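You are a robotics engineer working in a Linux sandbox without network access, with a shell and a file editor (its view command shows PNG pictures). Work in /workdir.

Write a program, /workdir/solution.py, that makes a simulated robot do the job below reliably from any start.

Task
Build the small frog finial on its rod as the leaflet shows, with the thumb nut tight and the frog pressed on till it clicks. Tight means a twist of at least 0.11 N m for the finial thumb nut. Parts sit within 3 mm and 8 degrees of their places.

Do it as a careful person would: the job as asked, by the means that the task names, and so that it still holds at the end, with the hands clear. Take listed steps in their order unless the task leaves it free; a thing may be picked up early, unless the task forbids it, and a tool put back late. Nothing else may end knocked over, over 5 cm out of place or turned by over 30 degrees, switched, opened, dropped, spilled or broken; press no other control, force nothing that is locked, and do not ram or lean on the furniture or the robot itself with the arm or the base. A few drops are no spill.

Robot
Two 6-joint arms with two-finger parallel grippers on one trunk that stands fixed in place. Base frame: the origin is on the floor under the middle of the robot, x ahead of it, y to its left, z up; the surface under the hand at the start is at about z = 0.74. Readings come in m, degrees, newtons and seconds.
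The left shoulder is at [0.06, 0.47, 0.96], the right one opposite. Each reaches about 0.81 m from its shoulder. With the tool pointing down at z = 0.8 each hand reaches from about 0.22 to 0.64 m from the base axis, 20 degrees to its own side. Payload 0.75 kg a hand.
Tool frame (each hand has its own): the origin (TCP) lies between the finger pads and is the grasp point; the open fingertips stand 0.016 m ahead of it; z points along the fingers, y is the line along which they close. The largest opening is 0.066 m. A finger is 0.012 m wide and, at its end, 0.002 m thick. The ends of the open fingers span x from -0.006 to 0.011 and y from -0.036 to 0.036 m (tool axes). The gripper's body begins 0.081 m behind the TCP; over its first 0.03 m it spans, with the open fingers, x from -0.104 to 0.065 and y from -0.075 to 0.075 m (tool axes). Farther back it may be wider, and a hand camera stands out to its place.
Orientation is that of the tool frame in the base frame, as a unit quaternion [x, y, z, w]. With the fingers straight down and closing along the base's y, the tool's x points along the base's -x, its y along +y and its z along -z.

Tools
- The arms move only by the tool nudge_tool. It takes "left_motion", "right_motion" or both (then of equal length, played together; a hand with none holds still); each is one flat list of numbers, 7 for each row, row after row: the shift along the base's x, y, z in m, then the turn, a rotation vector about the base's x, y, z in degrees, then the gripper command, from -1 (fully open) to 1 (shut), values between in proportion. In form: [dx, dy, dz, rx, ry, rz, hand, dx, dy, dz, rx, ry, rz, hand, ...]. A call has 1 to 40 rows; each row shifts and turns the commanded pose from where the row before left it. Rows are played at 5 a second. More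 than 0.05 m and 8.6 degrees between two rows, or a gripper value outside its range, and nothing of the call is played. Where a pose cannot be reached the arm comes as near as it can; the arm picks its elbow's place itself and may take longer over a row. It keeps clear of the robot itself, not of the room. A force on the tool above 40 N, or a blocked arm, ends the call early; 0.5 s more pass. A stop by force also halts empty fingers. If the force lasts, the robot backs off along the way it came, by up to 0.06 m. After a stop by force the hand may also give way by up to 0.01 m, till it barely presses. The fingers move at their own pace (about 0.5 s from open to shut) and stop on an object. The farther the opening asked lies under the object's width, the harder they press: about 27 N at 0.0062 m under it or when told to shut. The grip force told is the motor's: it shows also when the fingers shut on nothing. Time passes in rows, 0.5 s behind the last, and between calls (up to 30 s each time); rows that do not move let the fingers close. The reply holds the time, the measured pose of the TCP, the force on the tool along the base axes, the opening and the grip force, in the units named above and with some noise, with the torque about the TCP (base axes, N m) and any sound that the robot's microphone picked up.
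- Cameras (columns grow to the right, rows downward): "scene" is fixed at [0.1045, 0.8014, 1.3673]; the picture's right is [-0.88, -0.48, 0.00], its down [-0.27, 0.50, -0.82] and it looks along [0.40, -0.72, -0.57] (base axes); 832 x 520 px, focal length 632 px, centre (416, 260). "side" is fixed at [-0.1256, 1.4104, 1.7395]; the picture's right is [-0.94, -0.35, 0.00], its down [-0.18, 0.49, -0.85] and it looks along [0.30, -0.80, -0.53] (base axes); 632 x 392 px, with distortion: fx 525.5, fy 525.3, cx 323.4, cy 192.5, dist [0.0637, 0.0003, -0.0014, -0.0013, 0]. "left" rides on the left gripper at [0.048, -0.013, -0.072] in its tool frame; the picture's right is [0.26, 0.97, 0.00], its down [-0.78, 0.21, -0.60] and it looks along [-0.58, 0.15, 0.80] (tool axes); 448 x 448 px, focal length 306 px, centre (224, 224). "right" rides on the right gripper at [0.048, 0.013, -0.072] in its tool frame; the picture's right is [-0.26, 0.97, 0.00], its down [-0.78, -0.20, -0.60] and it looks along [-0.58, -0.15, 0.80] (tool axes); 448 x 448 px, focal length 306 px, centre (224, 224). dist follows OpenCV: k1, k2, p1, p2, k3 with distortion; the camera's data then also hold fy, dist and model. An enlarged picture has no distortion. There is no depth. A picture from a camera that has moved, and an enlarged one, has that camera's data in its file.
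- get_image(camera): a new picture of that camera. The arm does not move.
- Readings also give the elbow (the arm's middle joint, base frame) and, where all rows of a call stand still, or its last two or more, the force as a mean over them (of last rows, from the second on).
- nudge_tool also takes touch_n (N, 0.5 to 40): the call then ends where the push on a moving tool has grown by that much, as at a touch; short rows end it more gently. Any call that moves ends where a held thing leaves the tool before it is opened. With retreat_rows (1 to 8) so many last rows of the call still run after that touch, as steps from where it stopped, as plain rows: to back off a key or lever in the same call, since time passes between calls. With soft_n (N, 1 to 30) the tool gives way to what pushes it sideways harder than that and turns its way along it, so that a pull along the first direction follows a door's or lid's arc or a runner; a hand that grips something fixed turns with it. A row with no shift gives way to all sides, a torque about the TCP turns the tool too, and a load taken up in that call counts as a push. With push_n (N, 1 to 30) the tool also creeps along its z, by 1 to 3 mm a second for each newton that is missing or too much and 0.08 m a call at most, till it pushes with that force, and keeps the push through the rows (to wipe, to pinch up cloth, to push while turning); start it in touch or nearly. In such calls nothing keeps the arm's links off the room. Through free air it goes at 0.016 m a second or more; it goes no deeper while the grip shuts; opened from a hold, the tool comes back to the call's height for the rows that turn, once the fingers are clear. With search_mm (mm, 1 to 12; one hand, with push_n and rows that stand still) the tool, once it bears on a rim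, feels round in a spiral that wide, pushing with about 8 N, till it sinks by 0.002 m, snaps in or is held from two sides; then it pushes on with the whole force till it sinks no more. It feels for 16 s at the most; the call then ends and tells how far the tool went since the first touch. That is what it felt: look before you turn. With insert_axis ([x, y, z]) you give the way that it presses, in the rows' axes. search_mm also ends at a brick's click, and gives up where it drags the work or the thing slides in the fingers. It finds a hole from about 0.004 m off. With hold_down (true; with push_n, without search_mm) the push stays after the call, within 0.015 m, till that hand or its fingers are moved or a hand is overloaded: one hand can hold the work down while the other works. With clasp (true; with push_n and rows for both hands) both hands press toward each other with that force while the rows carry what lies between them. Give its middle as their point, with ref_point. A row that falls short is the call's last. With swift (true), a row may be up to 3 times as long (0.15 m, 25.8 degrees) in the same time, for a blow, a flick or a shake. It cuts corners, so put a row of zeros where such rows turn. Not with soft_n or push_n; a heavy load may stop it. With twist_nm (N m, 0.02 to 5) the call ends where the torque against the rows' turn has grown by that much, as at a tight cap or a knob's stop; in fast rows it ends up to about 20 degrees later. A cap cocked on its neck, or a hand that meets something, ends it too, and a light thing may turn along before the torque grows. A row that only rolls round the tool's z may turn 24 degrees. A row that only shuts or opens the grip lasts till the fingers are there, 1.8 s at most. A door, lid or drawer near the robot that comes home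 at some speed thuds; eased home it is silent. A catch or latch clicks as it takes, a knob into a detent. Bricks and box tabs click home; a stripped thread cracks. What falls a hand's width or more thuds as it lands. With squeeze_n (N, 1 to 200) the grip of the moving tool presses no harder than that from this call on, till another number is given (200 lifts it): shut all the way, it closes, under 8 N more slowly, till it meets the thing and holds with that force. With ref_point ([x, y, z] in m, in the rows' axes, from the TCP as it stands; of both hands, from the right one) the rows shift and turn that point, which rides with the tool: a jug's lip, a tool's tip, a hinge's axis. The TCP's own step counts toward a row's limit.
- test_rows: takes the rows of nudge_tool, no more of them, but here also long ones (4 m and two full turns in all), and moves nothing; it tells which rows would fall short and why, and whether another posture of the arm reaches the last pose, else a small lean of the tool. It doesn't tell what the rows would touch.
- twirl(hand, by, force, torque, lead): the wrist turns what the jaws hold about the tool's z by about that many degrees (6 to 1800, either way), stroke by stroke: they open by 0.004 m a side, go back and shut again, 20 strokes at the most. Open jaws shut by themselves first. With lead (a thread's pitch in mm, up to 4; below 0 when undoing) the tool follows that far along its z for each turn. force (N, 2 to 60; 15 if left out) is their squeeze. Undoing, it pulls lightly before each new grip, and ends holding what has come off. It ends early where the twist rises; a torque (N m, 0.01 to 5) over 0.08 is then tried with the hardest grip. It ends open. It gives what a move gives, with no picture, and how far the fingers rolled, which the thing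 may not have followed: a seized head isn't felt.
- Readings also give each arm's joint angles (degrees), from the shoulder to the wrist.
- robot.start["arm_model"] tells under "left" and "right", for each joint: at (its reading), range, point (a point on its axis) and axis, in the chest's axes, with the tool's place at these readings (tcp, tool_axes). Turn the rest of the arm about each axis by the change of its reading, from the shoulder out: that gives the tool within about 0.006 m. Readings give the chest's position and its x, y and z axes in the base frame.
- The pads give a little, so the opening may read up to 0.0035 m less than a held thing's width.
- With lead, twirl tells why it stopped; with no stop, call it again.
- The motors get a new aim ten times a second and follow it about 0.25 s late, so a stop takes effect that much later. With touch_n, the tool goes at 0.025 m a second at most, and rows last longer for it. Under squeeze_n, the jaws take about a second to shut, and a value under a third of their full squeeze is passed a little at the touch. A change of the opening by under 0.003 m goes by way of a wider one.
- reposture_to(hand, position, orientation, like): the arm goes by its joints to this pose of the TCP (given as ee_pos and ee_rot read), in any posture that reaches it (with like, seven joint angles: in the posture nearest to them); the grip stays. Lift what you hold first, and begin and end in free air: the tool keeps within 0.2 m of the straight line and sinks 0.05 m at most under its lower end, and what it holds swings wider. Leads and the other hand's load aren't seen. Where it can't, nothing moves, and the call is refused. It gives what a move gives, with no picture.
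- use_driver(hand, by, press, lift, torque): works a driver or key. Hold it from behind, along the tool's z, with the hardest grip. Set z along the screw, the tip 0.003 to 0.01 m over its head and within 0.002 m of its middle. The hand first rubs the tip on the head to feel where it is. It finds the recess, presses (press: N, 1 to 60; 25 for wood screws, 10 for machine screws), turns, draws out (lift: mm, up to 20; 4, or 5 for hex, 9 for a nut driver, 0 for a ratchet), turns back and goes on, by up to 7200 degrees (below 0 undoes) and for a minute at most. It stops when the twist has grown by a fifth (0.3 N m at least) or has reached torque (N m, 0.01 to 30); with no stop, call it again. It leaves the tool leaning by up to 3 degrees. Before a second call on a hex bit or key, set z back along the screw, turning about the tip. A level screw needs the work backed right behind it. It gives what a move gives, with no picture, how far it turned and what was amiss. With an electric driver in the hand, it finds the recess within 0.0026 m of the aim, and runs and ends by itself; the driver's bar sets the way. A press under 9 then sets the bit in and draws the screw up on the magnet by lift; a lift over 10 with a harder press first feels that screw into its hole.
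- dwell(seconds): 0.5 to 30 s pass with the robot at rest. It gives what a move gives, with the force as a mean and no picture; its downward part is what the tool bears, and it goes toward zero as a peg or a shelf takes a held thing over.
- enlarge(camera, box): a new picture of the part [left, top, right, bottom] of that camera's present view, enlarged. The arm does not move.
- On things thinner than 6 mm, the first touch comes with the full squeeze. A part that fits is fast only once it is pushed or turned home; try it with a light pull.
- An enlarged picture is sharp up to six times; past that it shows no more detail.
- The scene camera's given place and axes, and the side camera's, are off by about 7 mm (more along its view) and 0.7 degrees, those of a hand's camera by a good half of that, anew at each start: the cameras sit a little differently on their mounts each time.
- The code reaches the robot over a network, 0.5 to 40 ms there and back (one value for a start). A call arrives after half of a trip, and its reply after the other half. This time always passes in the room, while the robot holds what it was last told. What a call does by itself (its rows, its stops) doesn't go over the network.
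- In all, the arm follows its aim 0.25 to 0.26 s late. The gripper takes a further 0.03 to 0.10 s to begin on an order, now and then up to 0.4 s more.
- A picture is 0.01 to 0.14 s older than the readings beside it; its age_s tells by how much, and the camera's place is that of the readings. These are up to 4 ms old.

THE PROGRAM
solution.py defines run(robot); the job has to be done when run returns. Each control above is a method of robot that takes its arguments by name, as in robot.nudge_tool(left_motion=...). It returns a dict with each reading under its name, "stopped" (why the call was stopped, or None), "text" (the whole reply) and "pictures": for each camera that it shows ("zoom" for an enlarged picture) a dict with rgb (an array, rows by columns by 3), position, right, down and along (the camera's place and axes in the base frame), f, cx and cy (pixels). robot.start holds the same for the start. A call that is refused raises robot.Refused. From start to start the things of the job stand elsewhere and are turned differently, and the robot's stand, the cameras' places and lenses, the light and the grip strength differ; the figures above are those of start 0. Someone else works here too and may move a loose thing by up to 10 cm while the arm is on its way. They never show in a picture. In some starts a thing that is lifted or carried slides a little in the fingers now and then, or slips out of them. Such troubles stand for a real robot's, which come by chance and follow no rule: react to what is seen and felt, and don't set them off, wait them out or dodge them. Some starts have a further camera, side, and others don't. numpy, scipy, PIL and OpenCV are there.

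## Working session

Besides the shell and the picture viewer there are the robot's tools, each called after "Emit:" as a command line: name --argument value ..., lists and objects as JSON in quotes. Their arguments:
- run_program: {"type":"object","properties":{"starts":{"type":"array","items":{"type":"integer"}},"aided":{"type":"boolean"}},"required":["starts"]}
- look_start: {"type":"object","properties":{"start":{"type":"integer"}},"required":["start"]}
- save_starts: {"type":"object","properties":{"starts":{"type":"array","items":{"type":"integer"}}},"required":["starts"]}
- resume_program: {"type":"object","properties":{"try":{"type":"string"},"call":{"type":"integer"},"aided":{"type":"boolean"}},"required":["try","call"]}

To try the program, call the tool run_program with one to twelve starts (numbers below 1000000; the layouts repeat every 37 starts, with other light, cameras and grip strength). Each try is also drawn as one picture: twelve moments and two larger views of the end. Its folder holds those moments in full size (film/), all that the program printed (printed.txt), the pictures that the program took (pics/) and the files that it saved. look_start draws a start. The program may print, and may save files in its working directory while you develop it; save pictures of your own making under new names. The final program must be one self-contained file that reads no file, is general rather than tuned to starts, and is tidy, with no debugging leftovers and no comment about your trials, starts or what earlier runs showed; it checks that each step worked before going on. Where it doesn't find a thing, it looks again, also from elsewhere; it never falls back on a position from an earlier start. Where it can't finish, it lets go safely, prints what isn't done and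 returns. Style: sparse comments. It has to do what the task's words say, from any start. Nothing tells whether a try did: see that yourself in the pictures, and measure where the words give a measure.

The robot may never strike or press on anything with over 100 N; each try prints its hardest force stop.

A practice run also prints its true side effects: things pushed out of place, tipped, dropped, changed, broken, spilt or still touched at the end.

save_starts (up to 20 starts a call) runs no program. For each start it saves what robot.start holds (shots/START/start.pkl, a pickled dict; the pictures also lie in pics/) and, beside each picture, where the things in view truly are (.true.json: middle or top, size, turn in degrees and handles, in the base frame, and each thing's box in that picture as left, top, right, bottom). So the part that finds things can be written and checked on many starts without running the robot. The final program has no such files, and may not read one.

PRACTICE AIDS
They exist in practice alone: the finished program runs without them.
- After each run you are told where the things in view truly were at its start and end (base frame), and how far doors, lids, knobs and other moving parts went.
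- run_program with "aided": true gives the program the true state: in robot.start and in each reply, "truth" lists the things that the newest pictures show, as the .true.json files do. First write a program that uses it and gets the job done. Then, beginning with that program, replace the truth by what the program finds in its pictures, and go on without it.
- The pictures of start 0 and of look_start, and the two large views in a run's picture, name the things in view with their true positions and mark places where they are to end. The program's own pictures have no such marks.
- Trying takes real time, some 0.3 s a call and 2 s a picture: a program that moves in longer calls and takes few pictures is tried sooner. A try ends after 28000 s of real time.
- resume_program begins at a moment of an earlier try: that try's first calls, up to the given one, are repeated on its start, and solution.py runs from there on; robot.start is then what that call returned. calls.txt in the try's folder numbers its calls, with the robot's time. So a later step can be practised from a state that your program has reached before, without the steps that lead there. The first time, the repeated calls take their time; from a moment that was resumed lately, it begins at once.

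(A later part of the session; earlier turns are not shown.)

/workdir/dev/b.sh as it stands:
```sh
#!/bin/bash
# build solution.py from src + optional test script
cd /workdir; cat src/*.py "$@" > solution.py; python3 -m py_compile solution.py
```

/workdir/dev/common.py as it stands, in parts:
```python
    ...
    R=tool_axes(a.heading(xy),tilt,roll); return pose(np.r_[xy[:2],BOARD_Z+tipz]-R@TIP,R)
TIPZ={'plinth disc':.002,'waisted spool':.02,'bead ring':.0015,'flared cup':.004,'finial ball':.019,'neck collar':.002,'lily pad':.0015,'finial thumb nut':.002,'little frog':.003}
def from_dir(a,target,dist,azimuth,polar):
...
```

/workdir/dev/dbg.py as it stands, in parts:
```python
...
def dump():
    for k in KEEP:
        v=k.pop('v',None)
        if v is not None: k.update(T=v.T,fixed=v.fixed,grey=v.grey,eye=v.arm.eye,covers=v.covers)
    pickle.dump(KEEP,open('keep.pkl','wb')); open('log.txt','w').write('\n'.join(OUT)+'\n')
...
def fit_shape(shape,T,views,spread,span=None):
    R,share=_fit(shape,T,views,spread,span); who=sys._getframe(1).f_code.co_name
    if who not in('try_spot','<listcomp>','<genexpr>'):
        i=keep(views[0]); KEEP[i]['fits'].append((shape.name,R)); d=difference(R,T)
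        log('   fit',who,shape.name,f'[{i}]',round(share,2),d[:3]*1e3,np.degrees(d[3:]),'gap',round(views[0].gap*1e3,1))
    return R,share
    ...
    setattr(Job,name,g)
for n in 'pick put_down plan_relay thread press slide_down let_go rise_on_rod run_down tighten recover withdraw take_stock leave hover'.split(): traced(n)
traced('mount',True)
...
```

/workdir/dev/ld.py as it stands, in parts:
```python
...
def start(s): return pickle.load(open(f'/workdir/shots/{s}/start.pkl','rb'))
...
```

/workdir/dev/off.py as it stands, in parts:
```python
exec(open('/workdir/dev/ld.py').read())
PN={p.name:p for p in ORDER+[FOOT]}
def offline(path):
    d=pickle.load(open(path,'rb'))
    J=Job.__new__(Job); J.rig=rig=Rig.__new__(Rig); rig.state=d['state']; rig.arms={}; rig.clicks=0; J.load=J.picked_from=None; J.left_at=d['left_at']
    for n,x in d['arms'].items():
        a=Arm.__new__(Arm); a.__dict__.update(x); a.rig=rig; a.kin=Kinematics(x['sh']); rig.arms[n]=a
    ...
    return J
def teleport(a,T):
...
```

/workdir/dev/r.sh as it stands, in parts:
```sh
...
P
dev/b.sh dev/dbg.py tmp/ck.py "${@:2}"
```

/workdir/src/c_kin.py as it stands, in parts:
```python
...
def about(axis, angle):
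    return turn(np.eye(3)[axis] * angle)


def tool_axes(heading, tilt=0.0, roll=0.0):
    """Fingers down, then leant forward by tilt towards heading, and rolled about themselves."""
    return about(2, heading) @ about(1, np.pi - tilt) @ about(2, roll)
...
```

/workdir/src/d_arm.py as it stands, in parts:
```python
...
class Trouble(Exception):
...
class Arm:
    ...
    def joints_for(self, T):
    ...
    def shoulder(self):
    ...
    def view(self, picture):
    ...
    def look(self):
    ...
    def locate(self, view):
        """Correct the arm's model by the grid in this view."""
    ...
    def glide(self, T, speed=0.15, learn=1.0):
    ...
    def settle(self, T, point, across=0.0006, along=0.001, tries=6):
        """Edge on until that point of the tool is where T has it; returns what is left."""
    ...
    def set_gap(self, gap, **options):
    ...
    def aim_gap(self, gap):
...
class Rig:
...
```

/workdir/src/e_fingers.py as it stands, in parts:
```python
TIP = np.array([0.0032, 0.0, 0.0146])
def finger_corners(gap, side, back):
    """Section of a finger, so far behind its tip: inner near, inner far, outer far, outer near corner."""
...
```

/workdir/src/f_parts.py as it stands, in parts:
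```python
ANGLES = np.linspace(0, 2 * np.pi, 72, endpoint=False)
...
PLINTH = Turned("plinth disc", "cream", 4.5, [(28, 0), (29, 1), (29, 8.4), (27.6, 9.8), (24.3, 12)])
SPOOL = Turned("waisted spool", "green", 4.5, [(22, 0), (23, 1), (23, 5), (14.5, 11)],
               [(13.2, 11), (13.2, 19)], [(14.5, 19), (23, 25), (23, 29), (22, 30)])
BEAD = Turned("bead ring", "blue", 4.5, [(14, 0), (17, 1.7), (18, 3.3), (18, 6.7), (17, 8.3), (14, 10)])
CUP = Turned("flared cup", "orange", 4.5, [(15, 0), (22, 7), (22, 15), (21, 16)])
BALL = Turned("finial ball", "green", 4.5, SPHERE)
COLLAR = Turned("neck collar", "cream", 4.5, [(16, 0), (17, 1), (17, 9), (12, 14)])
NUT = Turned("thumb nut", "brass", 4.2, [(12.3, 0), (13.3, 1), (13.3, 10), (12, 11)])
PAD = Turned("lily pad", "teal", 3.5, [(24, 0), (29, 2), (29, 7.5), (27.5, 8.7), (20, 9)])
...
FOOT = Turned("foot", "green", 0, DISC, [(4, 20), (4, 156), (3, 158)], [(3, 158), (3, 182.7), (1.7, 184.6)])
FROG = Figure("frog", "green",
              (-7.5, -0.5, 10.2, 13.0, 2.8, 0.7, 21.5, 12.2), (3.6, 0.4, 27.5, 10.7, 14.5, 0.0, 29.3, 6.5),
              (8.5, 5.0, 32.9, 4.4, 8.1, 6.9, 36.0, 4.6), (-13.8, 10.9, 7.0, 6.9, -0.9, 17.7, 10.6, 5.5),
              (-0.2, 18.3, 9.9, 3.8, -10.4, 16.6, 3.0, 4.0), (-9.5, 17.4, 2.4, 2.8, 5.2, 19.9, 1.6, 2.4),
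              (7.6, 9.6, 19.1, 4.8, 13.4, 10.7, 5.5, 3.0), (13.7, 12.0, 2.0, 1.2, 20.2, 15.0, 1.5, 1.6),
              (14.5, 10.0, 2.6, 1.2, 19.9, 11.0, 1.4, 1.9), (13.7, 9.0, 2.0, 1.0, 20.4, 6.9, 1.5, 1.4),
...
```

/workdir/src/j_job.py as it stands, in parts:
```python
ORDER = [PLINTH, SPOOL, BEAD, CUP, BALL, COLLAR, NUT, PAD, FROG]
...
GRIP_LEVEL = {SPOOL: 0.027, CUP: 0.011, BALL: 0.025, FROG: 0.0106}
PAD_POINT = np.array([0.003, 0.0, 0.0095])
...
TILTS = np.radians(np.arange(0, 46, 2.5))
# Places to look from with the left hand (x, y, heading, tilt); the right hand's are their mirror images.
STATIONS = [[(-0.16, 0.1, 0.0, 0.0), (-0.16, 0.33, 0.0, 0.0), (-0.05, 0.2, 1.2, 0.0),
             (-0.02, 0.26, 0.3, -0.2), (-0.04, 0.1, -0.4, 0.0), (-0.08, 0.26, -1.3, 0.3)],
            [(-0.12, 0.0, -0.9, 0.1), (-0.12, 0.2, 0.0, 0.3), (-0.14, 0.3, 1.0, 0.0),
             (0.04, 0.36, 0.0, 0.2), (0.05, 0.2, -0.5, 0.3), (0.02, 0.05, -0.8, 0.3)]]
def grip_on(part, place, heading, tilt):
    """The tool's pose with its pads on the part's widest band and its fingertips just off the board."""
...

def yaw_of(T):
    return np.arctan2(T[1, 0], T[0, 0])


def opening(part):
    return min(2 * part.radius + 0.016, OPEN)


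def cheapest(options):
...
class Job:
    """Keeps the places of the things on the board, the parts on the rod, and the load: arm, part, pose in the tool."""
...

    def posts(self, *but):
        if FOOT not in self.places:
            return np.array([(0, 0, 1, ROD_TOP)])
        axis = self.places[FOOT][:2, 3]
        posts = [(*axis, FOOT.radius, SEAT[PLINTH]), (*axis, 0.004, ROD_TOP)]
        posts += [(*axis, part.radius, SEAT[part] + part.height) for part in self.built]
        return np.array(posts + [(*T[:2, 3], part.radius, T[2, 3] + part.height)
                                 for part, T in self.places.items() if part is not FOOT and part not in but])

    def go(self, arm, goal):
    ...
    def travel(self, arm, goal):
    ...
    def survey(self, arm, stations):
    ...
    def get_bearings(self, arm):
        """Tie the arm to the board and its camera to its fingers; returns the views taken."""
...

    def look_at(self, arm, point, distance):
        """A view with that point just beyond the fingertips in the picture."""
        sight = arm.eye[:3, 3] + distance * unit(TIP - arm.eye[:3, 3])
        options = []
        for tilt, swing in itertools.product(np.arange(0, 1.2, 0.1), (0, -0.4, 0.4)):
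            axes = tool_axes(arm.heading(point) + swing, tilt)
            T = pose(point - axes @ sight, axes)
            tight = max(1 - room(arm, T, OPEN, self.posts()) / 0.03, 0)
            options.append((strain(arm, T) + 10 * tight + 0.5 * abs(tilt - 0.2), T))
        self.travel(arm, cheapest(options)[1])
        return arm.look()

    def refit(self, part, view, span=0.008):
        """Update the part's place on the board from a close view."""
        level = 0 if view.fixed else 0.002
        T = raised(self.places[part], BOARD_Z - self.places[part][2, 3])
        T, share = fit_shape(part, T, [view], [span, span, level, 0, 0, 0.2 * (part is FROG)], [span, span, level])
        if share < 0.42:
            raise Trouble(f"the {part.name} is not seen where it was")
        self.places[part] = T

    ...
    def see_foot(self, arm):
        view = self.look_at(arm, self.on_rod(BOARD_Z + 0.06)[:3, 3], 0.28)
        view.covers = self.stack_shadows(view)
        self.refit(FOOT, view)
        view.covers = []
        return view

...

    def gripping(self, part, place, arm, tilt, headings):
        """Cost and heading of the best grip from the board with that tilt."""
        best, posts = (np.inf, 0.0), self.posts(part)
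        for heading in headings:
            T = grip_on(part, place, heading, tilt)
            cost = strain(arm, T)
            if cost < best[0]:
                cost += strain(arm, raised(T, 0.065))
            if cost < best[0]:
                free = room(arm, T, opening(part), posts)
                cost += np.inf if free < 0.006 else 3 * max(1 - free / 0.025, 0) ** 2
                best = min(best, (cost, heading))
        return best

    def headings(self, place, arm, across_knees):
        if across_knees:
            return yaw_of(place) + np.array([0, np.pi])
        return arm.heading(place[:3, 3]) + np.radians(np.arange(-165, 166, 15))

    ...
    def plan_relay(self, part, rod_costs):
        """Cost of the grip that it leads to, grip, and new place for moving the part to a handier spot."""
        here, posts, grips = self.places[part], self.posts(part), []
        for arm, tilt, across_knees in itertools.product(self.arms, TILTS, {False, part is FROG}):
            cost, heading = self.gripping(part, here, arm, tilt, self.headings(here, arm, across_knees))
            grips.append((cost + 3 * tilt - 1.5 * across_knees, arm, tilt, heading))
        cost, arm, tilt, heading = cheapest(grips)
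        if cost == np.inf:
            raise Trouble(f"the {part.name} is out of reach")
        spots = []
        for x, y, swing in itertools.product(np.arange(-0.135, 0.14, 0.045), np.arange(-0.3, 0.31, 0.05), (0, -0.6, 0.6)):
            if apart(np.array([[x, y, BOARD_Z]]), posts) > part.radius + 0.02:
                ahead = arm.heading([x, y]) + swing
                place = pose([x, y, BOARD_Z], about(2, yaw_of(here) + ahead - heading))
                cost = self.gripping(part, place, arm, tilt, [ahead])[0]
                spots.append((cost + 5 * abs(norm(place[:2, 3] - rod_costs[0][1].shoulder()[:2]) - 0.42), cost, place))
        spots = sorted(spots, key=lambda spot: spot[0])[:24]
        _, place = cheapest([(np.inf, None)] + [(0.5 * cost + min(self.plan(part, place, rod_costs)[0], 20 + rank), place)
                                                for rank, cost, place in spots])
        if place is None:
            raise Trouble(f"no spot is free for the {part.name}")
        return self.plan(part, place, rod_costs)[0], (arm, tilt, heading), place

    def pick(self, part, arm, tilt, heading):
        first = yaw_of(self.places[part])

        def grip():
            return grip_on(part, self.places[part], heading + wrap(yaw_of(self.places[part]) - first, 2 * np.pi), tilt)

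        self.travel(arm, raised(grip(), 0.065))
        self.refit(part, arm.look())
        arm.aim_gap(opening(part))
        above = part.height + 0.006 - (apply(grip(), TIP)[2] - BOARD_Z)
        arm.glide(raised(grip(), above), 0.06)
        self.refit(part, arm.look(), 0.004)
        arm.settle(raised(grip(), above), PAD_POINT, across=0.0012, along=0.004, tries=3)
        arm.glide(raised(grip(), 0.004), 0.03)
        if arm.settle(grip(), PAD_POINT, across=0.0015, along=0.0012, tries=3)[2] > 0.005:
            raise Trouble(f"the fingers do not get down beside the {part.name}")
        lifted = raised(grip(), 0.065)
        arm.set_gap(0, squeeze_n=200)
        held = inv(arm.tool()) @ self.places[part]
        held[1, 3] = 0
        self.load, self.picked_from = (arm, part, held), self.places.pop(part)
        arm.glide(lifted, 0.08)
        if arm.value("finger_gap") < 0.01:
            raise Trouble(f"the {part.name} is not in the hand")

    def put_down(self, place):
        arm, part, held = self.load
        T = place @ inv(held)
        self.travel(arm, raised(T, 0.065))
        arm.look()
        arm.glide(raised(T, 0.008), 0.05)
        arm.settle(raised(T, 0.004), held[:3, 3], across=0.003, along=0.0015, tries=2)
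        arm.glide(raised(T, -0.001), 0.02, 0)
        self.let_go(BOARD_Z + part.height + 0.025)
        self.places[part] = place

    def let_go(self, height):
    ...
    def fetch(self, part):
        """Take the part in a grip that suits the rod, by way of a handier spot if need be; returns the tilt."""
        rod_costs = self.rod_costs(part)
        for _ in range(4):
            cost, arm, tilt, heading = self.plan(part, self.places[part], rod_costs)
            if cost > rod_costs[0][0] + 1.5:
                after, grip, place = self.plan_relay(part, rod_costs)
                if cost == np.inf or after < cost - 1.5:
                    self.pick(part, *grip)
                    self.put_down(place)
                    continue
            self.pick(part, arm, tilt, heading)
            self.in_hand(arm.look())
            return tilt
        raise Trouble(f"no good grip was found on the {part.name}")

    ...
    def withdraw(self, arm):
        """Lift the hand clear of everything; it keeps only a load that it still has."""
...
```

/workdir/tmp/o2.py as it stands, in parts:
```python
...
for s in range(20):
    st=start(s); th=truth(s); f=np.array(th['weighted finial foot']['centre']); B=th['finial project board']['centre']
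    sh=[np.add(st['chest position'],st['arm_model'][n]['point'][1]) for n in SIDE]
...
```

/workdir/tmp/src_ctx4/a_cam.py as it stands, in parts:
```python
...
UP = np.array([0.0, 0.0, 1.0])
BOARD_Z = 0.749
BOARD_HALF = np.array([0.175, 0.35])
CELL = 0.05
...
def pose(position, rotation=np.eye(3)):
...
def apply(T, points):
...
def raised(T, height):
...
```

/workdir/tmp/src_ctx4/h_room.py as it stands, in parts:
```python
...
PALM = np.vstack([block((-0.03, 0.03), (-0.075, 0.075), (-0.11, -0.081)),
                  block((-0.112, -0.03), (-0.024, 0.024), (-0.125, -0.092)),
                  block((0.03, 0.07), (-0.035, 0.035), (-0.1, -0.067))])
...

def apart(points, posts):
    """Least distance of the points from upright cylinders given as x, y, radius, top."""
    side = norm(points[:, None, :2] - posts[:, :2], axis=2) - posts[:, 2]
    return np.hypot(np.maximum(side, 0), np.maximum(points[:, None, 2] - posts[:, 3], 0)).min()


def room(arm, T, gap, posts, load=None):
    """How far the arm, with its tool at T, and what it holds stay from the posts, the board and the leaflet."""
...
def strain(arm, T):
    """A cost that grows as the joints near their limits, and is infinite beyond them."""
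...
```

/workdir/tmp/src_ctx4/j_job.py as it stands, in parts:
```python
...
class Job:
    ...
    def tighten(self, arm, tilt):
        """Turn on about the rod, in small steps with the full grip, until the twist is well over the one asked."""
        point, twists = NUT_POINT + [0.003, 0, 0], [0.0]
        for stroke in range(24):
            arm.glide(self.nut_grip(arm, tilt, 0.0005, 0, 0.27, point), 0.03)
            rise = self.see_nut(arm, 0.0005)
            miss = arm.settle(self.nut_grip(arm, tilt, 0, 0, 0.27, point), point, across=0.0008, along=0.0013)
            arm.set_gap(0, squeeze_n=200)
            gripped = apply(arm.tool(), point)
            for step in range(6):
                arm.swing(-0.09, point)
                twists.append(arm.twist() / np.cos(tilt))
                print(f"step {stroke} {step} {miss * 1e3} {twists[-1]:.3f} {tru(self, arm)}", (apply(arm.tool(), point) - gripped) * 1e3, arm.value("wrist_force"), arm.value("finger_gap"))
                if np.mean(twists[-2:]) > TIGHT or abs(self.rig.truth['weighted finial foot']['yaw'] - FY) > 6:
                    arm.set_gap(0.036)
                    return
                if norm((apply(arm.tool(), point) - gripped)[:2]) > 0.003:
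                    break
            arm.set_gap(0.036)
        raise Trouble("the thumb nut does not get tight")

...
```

View /workdir/tmp/a.png

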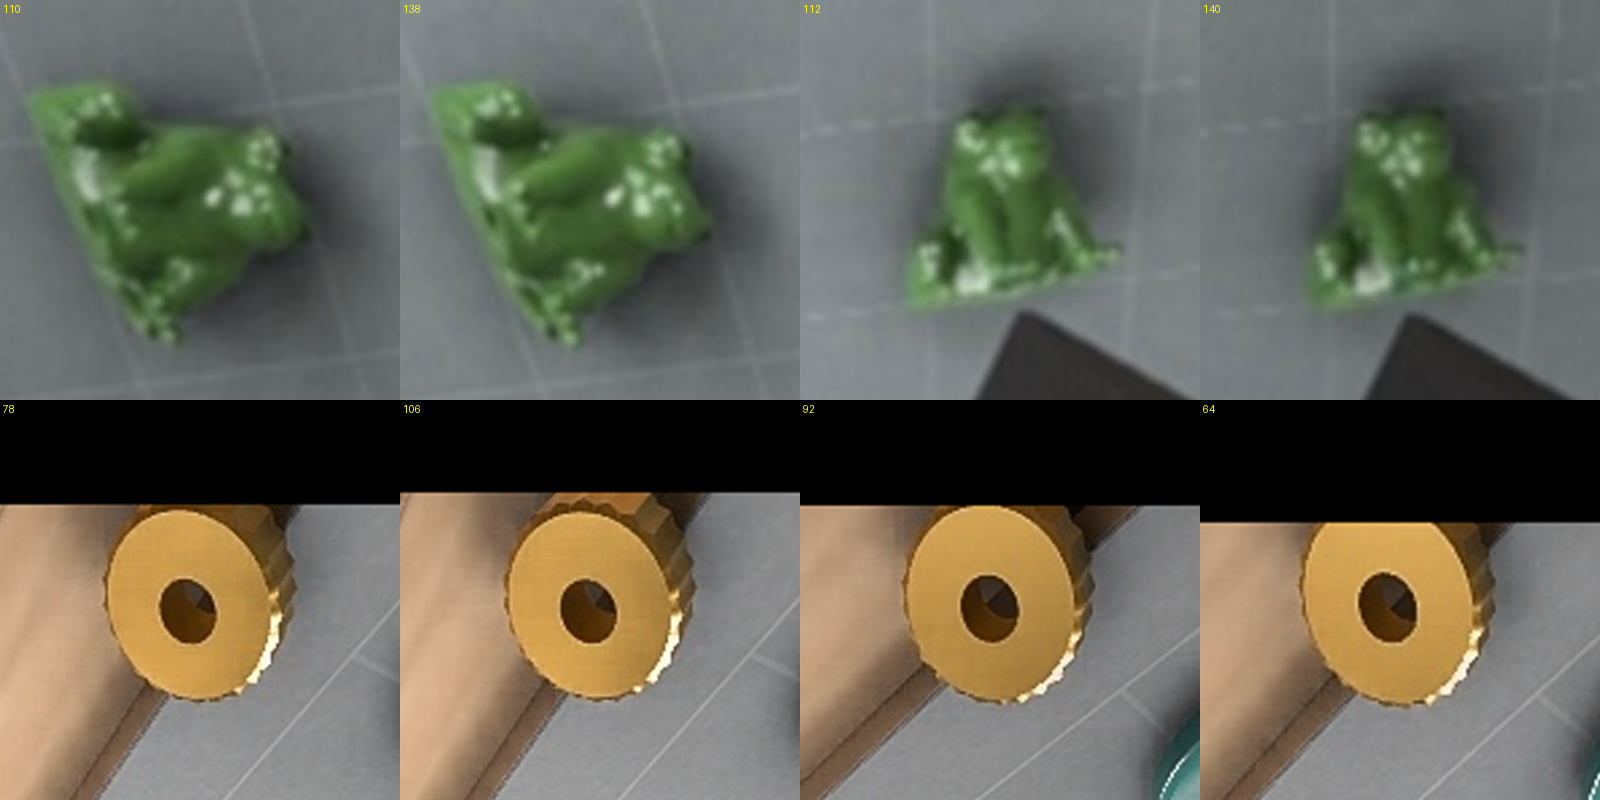

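```bash
cd /workdir
python3 - <<'P'
def sub(f,a,b):
    s=open(f).read(); assert s.count(a)==1,(f,a); open(f,'w').write(s.replace(a,b))
f='src/j_job.py'
sub('src/a_cam.py','BOARD_Z = 0.749\n','TABLE_Z, BOARD_Z = 0.74, 0.749\n')
sub('src/h_room.py','''def apart(points, posts):''','''def ground(points):
    return np.where(np.all(np.abs(points[..., :2]) < BOARD_HALF, -1), BOARD_Z, TABLE_Z)


def headroom(points):
    return np.min(points[:, 2] - ground(points))


def post(part, T):
    """The upright cylinder round the part: x, y, radius, top."""
    points, middle = apply(T, part.cloud), apply(T, [0, 0, part.height / 2])[:2]
    return np.r_[middle, norm(points[:, :2] - middle, axis=1).max(), points[:, 2].max()]


def apart(points, posts):''')
sub(f,'''        return np.array(posts + [(*T[:2, 3], part.radius, T[2, 3] + part.height)
                                 for part, T in self.places.items() if part is not FOOT and part not in but])
''','''        return np.array(posts + [post(part, T) for part, T in self.places.items() if part not in (FOOT, but)])
''')
sub(f,'def posts(self, *but):','def posts(self, but=None):')
sub(f,'''def yaw_of(T):''','''def grip_cost(arm, T, gap, posts, limit=np.inf):
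    """Cost of reaching down to T; infinite where it cannot be done, or not below that limit."""
    cost = strain(arm, T)
    if cost < limit:
        cost += strain(arm, raised(T, 0.065))
    free = room(arm, T, gap, posts) if cost < limit else 0
    return np.inf if free < 0.006 else cost + 3 * max(1 - free / 0.025, 0) ** 2


def yaw_of(T):''')
s=open(f).read()
a=s.index('    def gripping('); b=s.index('    def headings(')
s=s[:a]+'''    def gripping(self, part, place, arm, tilt, headings):
        """Cost and heading of the best grip on the upright part with that tilt."""
        best, posts = (np.inf, 0.0), self.posts(part)
        for heading in headings:
            best = min(best, (grip_cost(arm, grip_on(part, place, heading, tilt), opening(part), posts, best[0]), heading))
        return best

'''+s[b:]
a=s.index('    def pick('); b=s.index('        arm.set_gap(0, squeeze_n=200)\n        held')
s=s[:a]+'''    def plan_righting(self, part):
        """Arm and grip with the jaws' line level and square to the fallen part's axis, and the tilt that rights it."""
        here, posts, best = self.places[part], self.posts(part), (np.inf,)
        axis, lean = here[:3, 2], lean_of(here)
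        band = apply(here, [0, 0, 0.016 if part is FROG else GRIP_LEVEL.get(part, part.height / 2)])
        headings = np.arctan2(axis[1], axis[0]) + (ANGLES[::4] if lean > 3 else ANGLES[::36])
        for arm, heading, tilt in itertools.product(self.arms, headings, np.r_[TILTS, -TILTS]):
            axes = tool_axes(heading, tilt)
            T = pose(band - axes @ PAD_POINT, axes)
            tips = np.vstack([finger_corners(opening(part), side, 0) for side in (1, -1)])
            T = raised(T, max(0.001 - headroom(apply(T, tips)), 0))
            way = -np.sign(tilt + 1e-6) if lean > 3 else np.sign(axis @ about(2, heading)[:, 0])
            cost = abs(tilt) + 4 * abs(tilt + way * lean)
            cost += grip_cost(arm, T, opening(part), posts, best[0] - cost)
            best = cheapest([best, (cost, arm, T, tilt + way * lean)])
        if best[0] == np.inf:
            raise Trouble(f"the fallen {part.name} cannot be gripped")
        return best[1:]

    def plan_release(self, part, arm, held, upright_tilt):
        """Where to let the held part go, as near upright as the hand can lean, so that it settles onto its base."""
        posts, best = self.posts(part), (np.inf, None)
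        spots = [(apart(spot[None], posts) - part.radius, spot) for spot in PUTTING_SPOTS]
        for tilt in np.clip(upright_tilt, -1.3, 1.3) - np.sign(upright_tilt) * np.arange(0, 0.7, 0.05):
            T = pose([0, 0, 0], tool_axes(0, tilt))
            low, palm = apply(T @ held, part.cloud)[:, 2].min(), apply(T, PALM)[:, 2].min()
            drop = max(low - palm + 0.012, 0)
            lean = abs(upright_tilt - tilt)
            for (clear, spot), heading in itertools.product(spots, ANGLES[::6]):
                cost = 4 * lean + 10 * np.clip(lean - 1.1, 0, 0.4) + 100 * drop + 40 * max(0.03 + 0.03 * lean - clear, 0)
                if clear > 0.015 and cost < best[0]:
                    T = pose(spot + (drop - low) * UP, tool_axes(heading, tilt))
                    cost += 4 * abs(spot[0]) + grip_cost(arm, T, opening(part), posts, best[0] - cost)
                    best = cheapest([best, (cost, T @ held)])
        if best[1] is None:
            raise Trouble(f"no spot is free for the {part.name}")
        return best[1]

    def turn_up(self, part):
        arm, grip, upright_tilt = self.plan_righting(part)
        place = self.plan_release(part, arm, inv(grip) @ self.places[part], upright_tilt)
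        self.pick(part, arm, grip)
        self.put_down(place)

    def pick(self, part, arm, T):
        on_part, level = inv(self.places[part]) @ T, self.places[part][2, 3]

        def grip():
            return self.places[part] @ on_part

        self.travel(arm, raised(grip(), 0.065))
        self.refit(part, arm.look(), level, 0.008)
        arm.aim_gap(opening(part))
        above = post(part, self.places[part])[3] + 0.006 - apply(grip(), TIP)[2]
        arm.glide(raised(grip(), above), 0.06)
        self.refit(part, arm.look(), level, 0.004)
        arm.settle(raised(grip(), above), PAD_POINT, across=0.0012, along=0.004, tries=3)
        arm.glide(raised(grip(), 0.004), 0.03)
        if arm.settle(grip(), PAD_POINT, across=0.0015, along=0.0012, tries=3)[2] > 0.005:
            raise Trouble(f"the fingers do not get down beside the {part.name}")
        lifted = raised(grip(), 0.065)
'''+s[b:]
open(f,'w').write(s)
sub(f,'''    def refit(self, part, view, span=0.008):
        """Update the part's place on the board from a close view."""
        level = 0 if view.fixed else 0.002
        T = raised(self.places[part], BOARD_Z - self.places[part][2, 3])
        T, share = fit_shape(part, T, [view], [span, span, level, 0, 0, 0.2 * (part is FROG)], [span, span, level])
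        if share < 0.42:''','''    def refit(self, part, view, level, span):
        """Update the place of the part, which rests at that level, from a close view."""
        T = raised(self.places[part], level - self.places[part][2, 3])
        spans = [span, span, 0 if view.fixed else 0.002]
        T, share = fit_shape(part, T, [view], spans + [0, 0, 0.2 * (part is FROG)], spans)
        if share < (0.42 if lean_of(T) < 0.1 else 0.3):''')
sub(f,'self.refit(FOOT, view)','self.refit(FOOT, view, BOARD_Z, 0.008)')
sub(f,'''def opening(part):''','''def lean_of(T):
    return np.arccos(np.clip(T[2, 2], -1, 1))


def opening(part):''')
sub(f,'''                    self.pick(part, *grip)
''','''                    self.pick(part, *how)
''')
sub(f,'after, grip, place = self.plan_relay','after, how, place = self.plan_relay')
sub(f,'(arm, tilt, heading), place\n','(arm, grip_on(part, here, heading, tilt)), place\n')
sub(f,'self.pick(part, arm, tilt, heading)','self.pick(part, arm, grip_on(part, self.places[part], heading, tilt))')
sub(f,'self.let_go(BOARD_Z + part.height + 0.025)','self.let_go(post(part, place)[3] + 0.025)')
sub(f,'''        for x, y, swing in itertools.product(np.arange(-0.135, 0.14, 0.045), np.arange(-0.3, 0.31, 0.05), (0, -0.6, 0.6)):
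            if apart(np.array([[x, y, BOARD_Z]]), posts) > part.radius + 0.02:
                ahead = arm.heading([x, y]) + swing
                place = pose([x, y, BOARD_Z], about''','''        for spot, swing in itertools.product(PUTTING_SPOTS, (0, -0.6, 0.6)):
            if apart(spot[None], posts) > part.radius + 0.02:
                ahead = arm.heading(spot) + swing
                place = pose(spot, about''')
sub(f,'''# Places to look from''','''PUTTING_SPOTS = np.array(list(itertools.product(np.arange(-0.135, 0.14, 0.045), np.arange(-0.3, 0.31, 0.05), [BOARD_Z])))
# Places to look from''')
sub(f,'''    def look_at(self, arm, point, distance):''','''    def look_at(self, arm, point, distance, side=0.0):''')
sub(f,'''        for tilt, swing in itertools.product(np.arange(0, 1.2, 0.1), (0, -0.4, 0.4)):
            axes = tool_axes(arm.heading(point) + swing, tilt)''','''        for tilt, swing in itertools.product(np.arange(0, 1.2, 0.1), (side, side - 0.4, side + 0.4, side / 2)):
            axes = tool_axes(arm.heading(point) + swing, tilt)''')
sub(f,'''0.5 * abs(tilt - 0.2), T))''','''0.5 * abs(tilt - 0.2) + abs(side) * abs(swing - side), T))''')
sub('dev/dbg.py',"for n in 'pick put_down","for n in 'plan_righting plan_release pick put_down")
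P
cat > tmp/o4.py <<'E'
exec(open('dev/off.py').read())
import time
J=offline('runs/034_start9/mount_disc.pkl')
for P in ORDER:
  for ang in (np.pi,np.pi/2,.54):
    T0=J.places[P]; c=apply(T0,[0,0,P.height/2]); T=pose(c,about(2,1.0)@about(1,-ang))@pose([0,0,-P.height/2]); T=raised(T,-headroom(apply(T,P.cloud))); J.places[P]=T
    t=time.time()
    try:
        a,G,ut=J.plan_righting(P); held=inv(G)@T; R=J.plan_release(P,a,held,ut); H=R@inv(held)
        print(P.name,round(np.degrees(ang)),a.name,'grip tilt',round(180-np.degrees(lean_of(G))),'ut',round(np.degrees(ut)),'rel tilt',round(180-np.degrees(lean_of(H))),'lean left',round(np.degrees(lean_of(R))),'drop',round(headroom(apply(R,P.cloud))*1e3),R[:2,3]*1e3,np.degrees(a.joints_for(G)).round(),np.degrees(a.joints_for(H)).round(),round(time.time()-t,1))
    except Trouble as e: print(P.name,ang,e)
    J.places[P]=T0
E
python3 tmp/o4.py
```

```text
plinth disc 180 right grip tilt 40 ut -140 rel tilt 43 lean left 97 drop 0 [-137.47 -204.29] [  14.   53.   72.   39.   72. -121.] [57. 52. 73. -4. 98. -2.] 2.4
plinth disc 90 right grip tilt 28 ut -63 rel tilt 40 lean left 23 drop 0 [ -93.01 -205.22] [ 22.  33. 102.  35.  27. -63.] [53. 56. 65. -7. 98. -5.] 2.7
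plinth disc 31 right grip tilt 8 ut -23 rel tilt 23 lean left 0 drop 0 [ -45.   -156.53] [ 27.  40.  85.   4.  48. -32.] [ 56.  54.  64. -15.  81. -29.] 0.6
waisted spool 180 left grip tilt 40 ut -140 rel tilt 43 lean left 97 drop 0 [ 56.19 293.54] [-25.  52.  74. -35.  77. 134.] [-21.  57.  63.   7. 103.   9.] 2.4
waisted spool 90 left grip tilt 42 ut 48 rel tilt 48 lean left 0 drop 0 [ -2.49 304.31] [-57.  52.  74.  40.  78.  50.] [ -31.   48.   83.   21.   93. -157.] 0.3
waisted spool 31 left grip tilt 30 ut 1 rel tilt 1 lean left 0 drop 0 [ -2.46 201.42] [-52.  44.  80.  31.  70.  57.] [-33.  29. 106.   1.  45.  -3.] 0.3
bead ring 180 left grip tilt 30 ut 150 rel tilt 49 lean left 101 drop 0 [ 42.39 298.49] [-35.  46.  83. -24.  72. -40.] [ -5.  54.  72. -25.  95. 153.] 2.3
bead ring 90 left grip tilt 40 ut 50 rel tilt 41 lean left 9 drop 0 [ -2.85 298.36] [-62.  47.  83.  36.  76.  44.] [ -7.  44.  92. -24.  79. 156.] 1.6
bead ring 31 left grip tilt 2 ut -33 rel tilt 33 lean left 0 drop 0 [ -6.7  303.87] [-45.  33. 100.  -2.  46. -99.] [-22.  45.  87.   5.  81.   7.] 0.5
flared cup 180 right grip tilt 40 ut -140 rel tilt 43 lean left 97 drop 0 [-135.49 -200.85] [ 54.  51.  76. -51.  53. 109.] [57. 53. 73. -4. 98. -2.] 2.8
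flared cup 90 right grip tilt 25 ut -65 rel tilt 39 lean left 26 drop 0 [   3.55 -150.  ] [ 38.  40.  88.  16.  29. -31.] [ 58.  39. 101. -68.  35. -66.] 2.8
flared cup 31 right grip tilt 22 ut -8 rel tilt 8 lean left 0 drop 0 [  -3.78 -152.18] [ 39.  42.  86.  13.  32. -28.] [45. 51. 65.  1. 72. 15.] 0.3
finial ball 180 left grip tilt 42 ut 138 rel tilt 74 lean left 63 drop 28 [ 51.96 312.06] [-71.  41.  97.  34.  75.  34.] [  5.  55.  82. -53. 100. 147.] 1.0
finial ball 90 left grip tilt 42 ut 48 rel tilt 48 lean left 0 drop 0 [ -2.49 304.31] [-71.  41.  97.  34.  76.  34.] [ -31.   48.   83.   21.   93. -158.] 0.5
finial ball 31 left grip tilt 30 ut 1 rel tilt 1 lean left 0 drop 0 [ -2.46 251.42] [-68.  34. 103.  28.  64.  39.] [-27.  25. 112.   1.  42.   4.] 0.3
neck collar 180 right grip tilt 33 ut -147 rel tilt 40 lean left 107 drop 0 [-136.39 -202.41] [62. 52. 71. -5. 25. 10.] [57. 51. 75. -4. 94. -1.] 2.7
neck collar 90 right grip tilt 35 ut -55 rel tilt 38 lean left 17 drop 0 [ -45.   -206.13] [62. 50. 74. -7. 21. 11.] [ 55.  55.  66. -23.  90. -28.] 2.5
neck collar 31 right grip tilt 30 ut -1 rel tilt 1 lean left 0 drop 0 [  -0.   -103.16] [62. 52. 68. -4. 30.  9.] [ 50.  54.  61.  -2.  66. -38.] 0.3
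thumb nut 180 left grip tilt 35 ut 145 rel tilt 46 lean left 99 drop 0 [ -1.47 299.15] [-26.  39. 100.  -1.  76.  -1.] [ -6.  46.  89. -25.  84. 156.] 2.1
thumb nut 90 left grip tilt 33 ut -58 rel tilt 37 lean left 20 drop 0 [ -5.43 253.14] [ -47.   25.  127.   46.   47. -141.] [-27.  51.  76.   2.  91.   3.] 2.8
thumb nut 31 left grip tilt 30 ut -1 rel tilt 1 lean left 0 drop 0 [ -2.73 251.58] [ -46.   24.  128.   44.   45. -138.] [-27.  29. 111.   1.  41.   3.] 0.4
lily pad 180 right grip tilt 40 ut -140 rel tilt 43 lean left 97 drop 0 [ -86.04 -156.86] [  51.   49.   80.   46.   59. -113.] [ 68.  51.  73. -34.  85. -39.] 2.5
lily pad 90 right grip tilt 25 ut -65 rel tilt 39 lean left 26 drop 0 [ -41.81 -155.52] [67. 34. 99. -9. 22. 17.] [ 63.  55.  68. -34.  82. -44.] 3.3
lily pad 31 right grip tilt 22 ut -8 rel tilt 8 lean left 0 drop 0 [ -47.18 -153.78] [66. 36. 97. -8. 25. 16.] [51. 46. 77. -3. 65. -8.] 0.6
frog 180 right grip tilt 42 ut 138 rel tilt 74 lean left 63 drop 31 [ -47.95 -244.88] [22. 54. 69. 27. 91. 38.] [ 64.  54.  84. -56.  98. 147.] 1.3
frog 90 right grip tilt 45 ut -45 rel tilt 39 lean left 6 drop 0 [  -5.84 -303.37] [  25.   28.  129.  121.   27. -149.] [ 31.  57.  62.  -1. 100.   2.] 1.0
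frog 31 right grip tilt 20 ut -11 rel tilt 11 lean left 0 drop 0 [  -4.11 -302.37] [ 31.  26. 114.  22.  23. -45.] [31. 37. 93. -1. 61.  3.] 0.4
```

```bash
cd /workdir && python3 - <<'P'
def sub(f,a,b):
    s=open(f).read(); assert s.count(a)==1,(f,a); open(f,'w').write(s.replace(a,b))
f='src/j_job.py'
sub(f,'cost = 4 * lean + 10 * np.clip(lean - 1.1, 0, 0.4) + 100 * drop','cost = 4 * lean + 30 * max(lean - 1.2, 0) + 70 * drop')
sub(f,'np.clip(upright_tilt, -1.3, 1.3)','np.clip(upright_tilt, -1.4, 1.4)')
sub(f,'''            cost = abs(tilt) + 4 * abs(tilt + way * lean)
''','''            cost = abs(tilt) + 4 * abs(tilt + way * lean) + 2 * (tilt + way * lean < -1)
''')
P
python3 tmp/o4.py | grep " 180 "
cat > tmp/t20.py <<'E'
TRUE={'plinth disc':PLINTH,'waisted spool':SPOOL,'bead ring':BEAD,'flared cup':CUP,'finial ball':BALL,'neck collar':COLLAR,'finial thumb nut':NUT,'lily pad':PAD,'weighted finial foot':FOOT,'little frog':FROG}
TR={}; REC=[]
_c3=Rig.call
def c3(self,control,**k):
    r=_c3(self,control,**k)
    for t in r.get('truth') or []: TR[t['name']]=t
    return r
Rig.call=c3
def _run(robot):
    for t in robot.start['truth']: TR[t['name']]=t
    J=Job(robot); B=np.array(TR['finial project board']['centre'])*[1,1,0]
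    for arm in J.arms: arm.locate(arm.view(robot.start['pictures'][arm.name]))
    for arm in J.arms: J.get_bearings(arm)
    yaw=np.mean([a.errors[5] for a in J.arms]); name={v:k for k,v in TRUE.items()}
    def tc(P): return about(2,yaw)@(np.array(TR[name[P]]['centre'])-B)
    def sync():
        for P in name:
            if name[P] in TR: J.places[P]=pose([*tc(P)[:2],BOARD_Z],about(2,np.radians(TR[name[P]]['yaw']-90)))
    sync(); rng=np.random.default_rng(int(abs(TR['little frog']['centre'][1])*1e4)); mode=int(abs(TR['little frog']['yaw']))
    def record(P,tag):
        c=tc(P); arm=min(J.arms,key=lambda a:norm(a.shoulder()-c)); idx=[]
        for side in (0,1.4,-1.4): idx.append(J.look_at(arm,np.r_[c[:2],.76],.19,side).idx)
        REC.append(dict(part=P.name,tag=tag,centre=tc(P),tilt=TR[name[P]].get('tilt'),yaw=TR[name[P]]['yaw'],idx=idx)); pickle.dump(REC,open('rec.pkl','wb'))
        print(P.name,tag,tc(P)*1e3,TR[name[P]].get('tilt'))
    for P in ORDER:
        try:
            if TR[name[P]].get('tilt',0)>5: record(P,'start'); continue
            if P in (PLINTH,CUP,COLLAR,PAD,BALL): record(P,'start')
            c,arm,tilt,h=cheapest([(lambda r:(r[0]-6*abs(t),a,t,r[1]))(J.gripping(P,J.places[P],a,t,J.headings(J.places[P],a,P is FROG))) for a in J.arms for t in -TILTS[6:]])
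            G=grip_on(P,J.places[P],h,tilt); ut=tilt+(np.pi if P in (PLINTH,CUP,COLLAR,PAD) else rng.uniform(1.3,1.9))
            place=J.plan_release(P,arm,inv(G)@J.places[P],ut); J.pick(P,arm,G); J.put_down(place)
            for a in J.arms: J.withdraw(a)
            J.look_at(arm,place[:3,3],.28); sync(); record(P,f'turned {np.degrees(lean_of(place)):.0f} at {place[:2,3]*1e3}')
        except Trouble as e:
            print(P.name,'TROUBLE',e)
            for a in J.arms: J.withdraw(a)
            if J.load: J.put_down(J.picked_from)
            sync()
    idx=[v.idx for st in STATIONS[:1] for a in J.arms for v in J.survey(a,st)]
    REC.append(dict(part='survey',idx=idx,centres={P.name:(tc(P),TR[name[P]].get('tilt')) for P in name})); pickle.dump(REC,open('rec.pkl','wb'))
E
dev/b.sh dev/dbg.py tmp/t20.py
```

```text
plinth disc 180 right grip tilt 35 ut 145 rel tilt 77 lean left 68 drop 33 [-132.58 -254.2 ] [15. 52. 73. 36. 69. 61.] [ 74.  50.  94. -48. 101. 156.] 1.0
waisted spool 180 left grip tilt 35 ut 145 rel tilt 77 lean left 68 drop 31 [  5.9  210.22] [-25.  51.  75. -31.  74. -47.] [ -7.  51.  94. -64.  91. 149.] 0.9
bead ring 180 left grip tilt 30 ut 150 rel tilt 80 lean left 70 drop 49 [ 41.6  294.11] [-35.  46.  83. -24.  72. -40.] [  6.  57.  80. -56. 104. 146.] 0.8
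flared cup 180 right grip tilt 35 ut 145 rel tilt 77 lean left 68 drop 40 [   1.   -150.57] [ 54.  50.  76. -45.  52. -75.] [ 68.  57.  79. -77.  85. 138.] 0.9
finial ball 180 left grip tilt 42 ut 138 rel tilt 69 lean left 69 drop 19 [ 45.   284.47] [-71.  41.  97.  34.  75.  34.] [ -38.   56.   77.   48.  101. -143.] 1.6
neck collar 180 right grip tilt 35 ut 145 rel tilt 77 lean left 68 drop 43 [ -42. -150.] [ 58.  51.  74.  29.  24. 137.] [  72.   44.  111. -103.   70.  157.] 1.0
thumb nut 180 left grip tilt 35 ut 145 rel tilt 77 lean left 68 drop 48 [  0.   305.77] [-26.  39. 100.  -1.  76.  -1.] [ -43.   54.   85.   48.  106. -149.] 1.0
lily pad 180 right grip tilt 35 ut 145 rel tilt 77 lean left 68 drop 34 [ -37.38 -100.  ] [ 79.  53.  70. -39.  68. -60.] [ 74.  48.  99. -98.  69. 149.] 0.9
frog 180 right grip tilt 42 ut 138 rel tilt 69 lean left 69 drop 22 [ -38.81 -303.57] [22. 54. 69. 27. 91. 38.] [  15.   54.   80.   40.  103. -147.] 1.3
```

Emit:
run_program --starts '[12,19,5,10]' --aided true

```text
start 12: the program ran to its end; ended at 654 s after 283 calls; force stops 0; side effects: none; picture: runs/035_start12/film.png
truly, at the start (base frame, m): weighted finial foot middle [0.53, -0.014, 0.841], turned 17.0 degrees; plinth disc middle [0.528, -0.318, 0.755], turned -130.0 degrees; waisted spool middle [0.602, 0.206, 0.764], turned -93.0 degrees; bead ring middle [0.468, 0.155, 0.754], turned 18.0 degrees; flared cup middle [0.408, -0.271, 0.757], turned -174.0 degrees; finial ball middle [0.392, 0.298, 0.774], turned -91.0 degrees; neck collar middle [0.309, 0.042, 0.756], turned -120.0 degrees; lily pad middle [0.361, -0.097, 0.753], turned -127.0 degrees; finial thumb nut middle [0.289, -0.111, 0.752], turned -95.0 degrees; little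 frog middle [0.441, -0.359, 0.768], turned -5.0 degrees; finial project board middle [0.47, -0.035, 0.744], turned -90.0 degrees
truly, at the end (base frame, m): weighted finial foot middle [0.53, -0.014, 0.841], turned 17.0 degrees; plinth disc middle [0.528, -0.318, 0.755], turned -130.0 degrees; waisted spool middle [0.516, 0.248, 0.771], turned 0.0 degrees; bead ring middle [0.468, 0.155, 0.754], turned 18.0 degrees; flared cup middle [0.505, -0.174, 0.757], turned -38.0 degrees; finial ball middle [0.419, 0.277, 0.775], turned -25.0 degrees; neck collar middle [0.309, 0.042, 0.756], turned -120.0 degrees; lily pad middle [0.361, -0.097, 0.753], turned -127.0 degrees; finial thumb nut middle [0.289, -0.111, 0.752], turned -95.0 degrees; little frog middle [0.437, -0.323, 0.762], turned -32.0 degrees; finial project board middle [0.47, -0.035, 0.744], turned -90.0 degrees
plinth disc start [  58. -283.  755.] 0
plinth disc TROUBLE the fingers do not get down beside the plinth disc
waisted spool turned 91 at [ 45.  267.8] [ 46. 283. 771.] 90
bead ring TROUBLE the fingers do not get down beside the bead ring
flared cup start [ -62. -236.  757.] 0
flared cup turned 112 at [  61.1 -159.3] [  34. -139.  757.] 180
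finial ball start [-78. 333. 774.] 0
finial ball turned 94 at [-29.7 326.4] [-52. 311. 775.] 97
neck collar start [-161.   77.  756.] 0
neck collar TROUBLE the fingers do not get down beside the neck collar
thumb nut start [-181.  -76.  752.] 31
lily pad start [-109.  -62.  753.] 0
lily pad TROUBLE the fingers do not get down beside the lily pad
frog turned 85 at [ -52.8 -313.5] [ -33. -288.  762.] 128
calls 205 time 653.5 cpu 24 real 611

start 19: the program ran to its end; ended at 784 s after 343 calls; force stops 0; side effects: none; picture: runs/035_start19/film.png
truly, at the start (base frame, m): weighted finial foot middle [0.382, -0.047, 0.841], turned 176.0 degrees; plinth disc middle [0.335, -0.2, 0.755], turned 126.0 degrees; waisted spool middle [0.523, 0.076, 0.764], turned 95.0 degrees; bead ring middle [0.313, 0.206, 0.754], turned -18.0 degrees; flared cup middle [0.607, -0.159, 0.757], turned -115.0 degrees; finial ball middle [0.513, 0.197, 0.774], turned 6.0 degrees; neck collar middle [0.533, -0.193, 0.756], turned 36.0 degrees; lily pad middle [0.321, 0.12, 0.753], turned 58.0 degrees; finial thumb nut middle [0.291, 0.014, 0.752], turned -172.0 degrees; little frog middle [0.409, -0.22, 0.768], turned -86.0 degrees; finial project board middle [0.472, -0.01, 0.744], turned -90.0 degrees
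truly, at the end (base frame, m): weighted finial foot middle [0.389, -0.048, 0.841], turned -180.0 degrees; plinth disc middle [0.335, -0.2, 0.755], turned 126.0 degrees; waisted spool middle [0.462, 0.273, 0.771], turned 150.0 degrees; bead ring middle [0.494, 0.09, 0.754], turned 54.0 degrees; flared cup middle [0.521, -0.325, 0.757], turned -96.0 degrees; finial ball middle [0.529, -0.01, 0.775], turned 47.0 degrees; neck collar middle [0.533, -0.192, 0.756], turned 36.0 degrees; lily pad middle [0.391, 0.157, 0.753], turned -107.0 degrees; finial thumb nut middle [0.291, 0.014, 0.752], turned -171.0 degrees; little frog middle [0.43, -0.242, 0.762], turned 1.0 degrees; finial project board middle [0.473, -0.01, 0.744], turned -90.0 degrees
plinth disc start [-136.  -190.8  755. ] 0
plinth disc TROUBLE the fingers do not get down beside the plinth disc
waisted spool turned 93 at [-16.2 272. ] [-12.6 282.9 771. ] 90
bead ring turned 82 at [  7.1 100. ] [ 20.5  99.1 754. ] 0
flared cup start [ 135.8 -148.3  757. ] 0
flared cup turned 112 at [  45.  -281.4] [  50.7 -314.7  757. ] 180
finial ball start [ 40.9 207.2 774. ] 0
finial ball turned 84 at [ 59.5 -25. ] [ 56.    0.3 775. ] 83
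neck collar start [  62.  -181.7  756. ] 0
neck collar TROUBLE the fingers do not get down beside the neck collar
thumb nut start [-181.1   23.   752. ] 31
lily pad start [-151.7  129.2  753. ] 0
lily pad turned 112 at [-95.3 140.7] [-81.9 166.6 753. ] 180
frog turned 85 at [ -45.  -265.6] [ -40.7 -232.2  762. ] 128
calls 255 time 784.2 cpu 26 real 732

start 5: the program ran to its end; ended at 102 s after 48 calls; force stops 0; side effects: none; picture: runs/035_start5/film.png
truly, at the start (base frame, m): weighted finial foot middle [0.428, 0.024, 0.841], turned -75.0 degrees; plinth disc middle [0.343, -0.165, 0.755], turned -116.0 degrees; waisted spool middle [0.3, 0.278, 0.764], turned 32.0 degrees; bead ring middle [0.58, 0.232, 0.754], turned 16.0 degrees; flared cup middle [0.513, 0.166, 0.757], turned -123.0 degrees; finial ball middle [0.467, 0.358, 0.774], turned 52.0 degrees; neck collar middle [0.498, -0.275, 0.756], turned -8.0 degrees; lily pad middle [0.487, 0.261, 0.753], turned 129.0 degrees; finial thumb nut middle [0.535, 0.35, 0.754], turned 2.0 degrees; little frog middle [0.553, 0.065, 0.768], turned -123.0 degrees; finial project board middle [0.463, 0.04, 0.744], turned -89.0 degrees
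truly, at the end (base frame, m): weighted finial foot middle [0.428, 0.024, 0.841], turned -75.0 degrees; plinth disc middle [0.343, -0.165, 0.755], turned -116.0 degrees; waisted spool middle [0.301, 0.278, 0.764], turned 32.0 degrees; bead ring middle [0.58, 0.233, 0.754], turned 16.0 degrees; flared cup middle [0.513, 0.166, 0.757], turned -123.0 degrees; finial ball middle [0.467, 0.359, 0.774], turned 52.0 degrees; neck collar middle [0.498, -0.275, 0.756], turned -8.0 degrees; lily pad middle [0.487, 0.261, 0.753], turned 129.0 degrees; finial thumb nut middle [0.535, 0.35, 0.754], turned 2.0 degrees; little frog middle [0.553, 0.065, 0.768], turned -123.0 degrees; finial project board middle [0.463, 0.041, 0.744], turned -89.0 degrees
plinth disc start [-119.3 -205.4  755. ] 0
plinth disc TROUBLE the fingers do not get down beside the plinth disc
Traceback (most recent call last):
  File "solution.py", line 1549, in _run
    place=J.plan_release(P,arm,inv(G)@J.places[P],ut); J.pick(P,arm,G); J.put_down(place)
                                                       ~~~~~~^^^^^^^^^
  File "solution.py", line 1478, in g
    try: r=f(self,*a)
           ~^^^^^^^^^
  File "solution.py", line 1142, in pick
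    raise Trouble(f"the fingers do not get down beside the {part.name}")
<run_path>.Trouble: the fingers do not get down beside the plinth disc

During handling of the above exception, another exception occurred:

Traceback (most recent call last):
  File "solution.py", line 1515, in run
    _run(robot)
    ~~~~^^^^^^^
  File "solution.py", line 1554, in _run
    for a in J.arms: J.withdraw(a)
                     ~~~~~~~~~~^^^
  File "solution.py", line 1478, in g
    try: r=f(self,*a)
           ~^^^^^^^^^
  File "solution.py", line 1356, in withdraw
    self.go(arm, overhead(arm, arm.tool(), 1.0))
    ~~~~~~~^^^^^^^^^^^^^^^^^^^^^^^^^^^^^^^^^^^^^
  File "solution.py", line 934, in go
    for T in route(arm, goal, self.posts(), carried):
             ~~~~~^^^^^^^^^^^^^^^^^^^^^^^^^^^^^^^^^^
  File "solution.py", line 769, in route
    raise Trouble(f"no free way was found for the {arm.name} arm")
<run_path>.Trouble: no free way was found for the right arm
calls 31 time 101.6 cpu 5 real 116

start 10: the program ran to its end; ended at 783 s after 337 calls; force stops 2, the hardest at 41 N; side effects: none; picture: runs/035_start10/film.png
truly, at the start (base frame, m): weighted finial foot middle [0.319, -0.122, 0.841], turned -93.0 degrees; plinth disc middle [0.296, -0.331, 0.755], turned 21.0 degrees; waisted spool middle [0.459, 0.227, 0.764], turned 127.0 degrees; bead ring middle [0.441, -0.154, 0.754], turned 145.0 degrees; flared cup middle [0.575, -0.276, 0.757], turned 172.0 degrees; finial ball middle [0.424, -0.015, 0.774], turned 11.0 degrees; neck collar middle [0.314, -0.228, 0.756], turned 175.0 degrees; lily pad middle [0.313, -0.004, 0.753], turned 30.0 degrees; finial thumb nut middle [0.371, 0.067, 0.754], turned -179.0 degrees; little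 frog middle [0.54, -0.168, 0.768], turned -166.0 degrees; finial project board middle [0.42, -0.085, 0.744], turned -90.0 degrees; finial leaflet middle [0.715, -0.071, 0.873], turned -91.0 degrees
truly, at the end (base frame, m): weighted finial foot middle [0.319, -0.122, 0.841], turned -92.0 degrees; plinth disc middle [0.296, -0.331, 0.755], turned 21.0 degrees; waisted spool middle [0.41, 0.111, 0.771], turned -61.0 degrees; bead ring middle [0.441, -0.154, 0.754], turned 145.0 degrees; flared cup middle [0.424, -0.415, 0.757], turned -57.0 degrees; finial ball middle [0.414, 0.213, 0.775], turned 115.0 degrees; neck collar middle [0.314, -0.228, 0.756], turned 175.0 degrees; lily pad middle [0.313, -0.004, 0.753], turned 30.0 degrees; finial thumb nut middle [0.415, -0.085, 0.763], turned -179.0 degrees; little frog middle [0.421, -0.286, 0.768], turned 59.0 degrees; finial project board middle [0.42, -0.085, 0.744], turned -90.0 degrees
plinth disc start [-124.6 -245.7  755. ] 0
plinth disc TROUBLE the fingers do not get down beside the plinth disc
waisted spool turned 76 at [-25.1 185.5] [ -9.5 196.  771. ] 90
bead ring TROUBLE the fingers do not get down beside the bead ring
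flared cup start [ 154.5 -191.4  757. ] 0
flared cup turned 112 at [  -9.3 -283.9] [   3.2 -330.   757. ] 180
finial ball start [  4.2  70.  774. ] 0
finial ball turned 94 at [-26.4 284.7] [ -5.3 298.  775. ] 97
neck collar start [-106.3 -142.7  756. ] 0
neck collar TROUBLE the fingers do not get down beside the neck collar
thumb nut turned 79 at [-0.  -6.7] [ -5.   0. 763.] 90
lily pad start [-106.8   81.3  753. ] 0
lily pad TROUBLE reposture_to was refused: it found no way there; nothing moved
frog turned 88 at [ -13.8 -192. ] [   0.5 -201.   768. ] 82
calls 256 time 782.6 cpu 29 real 723
```

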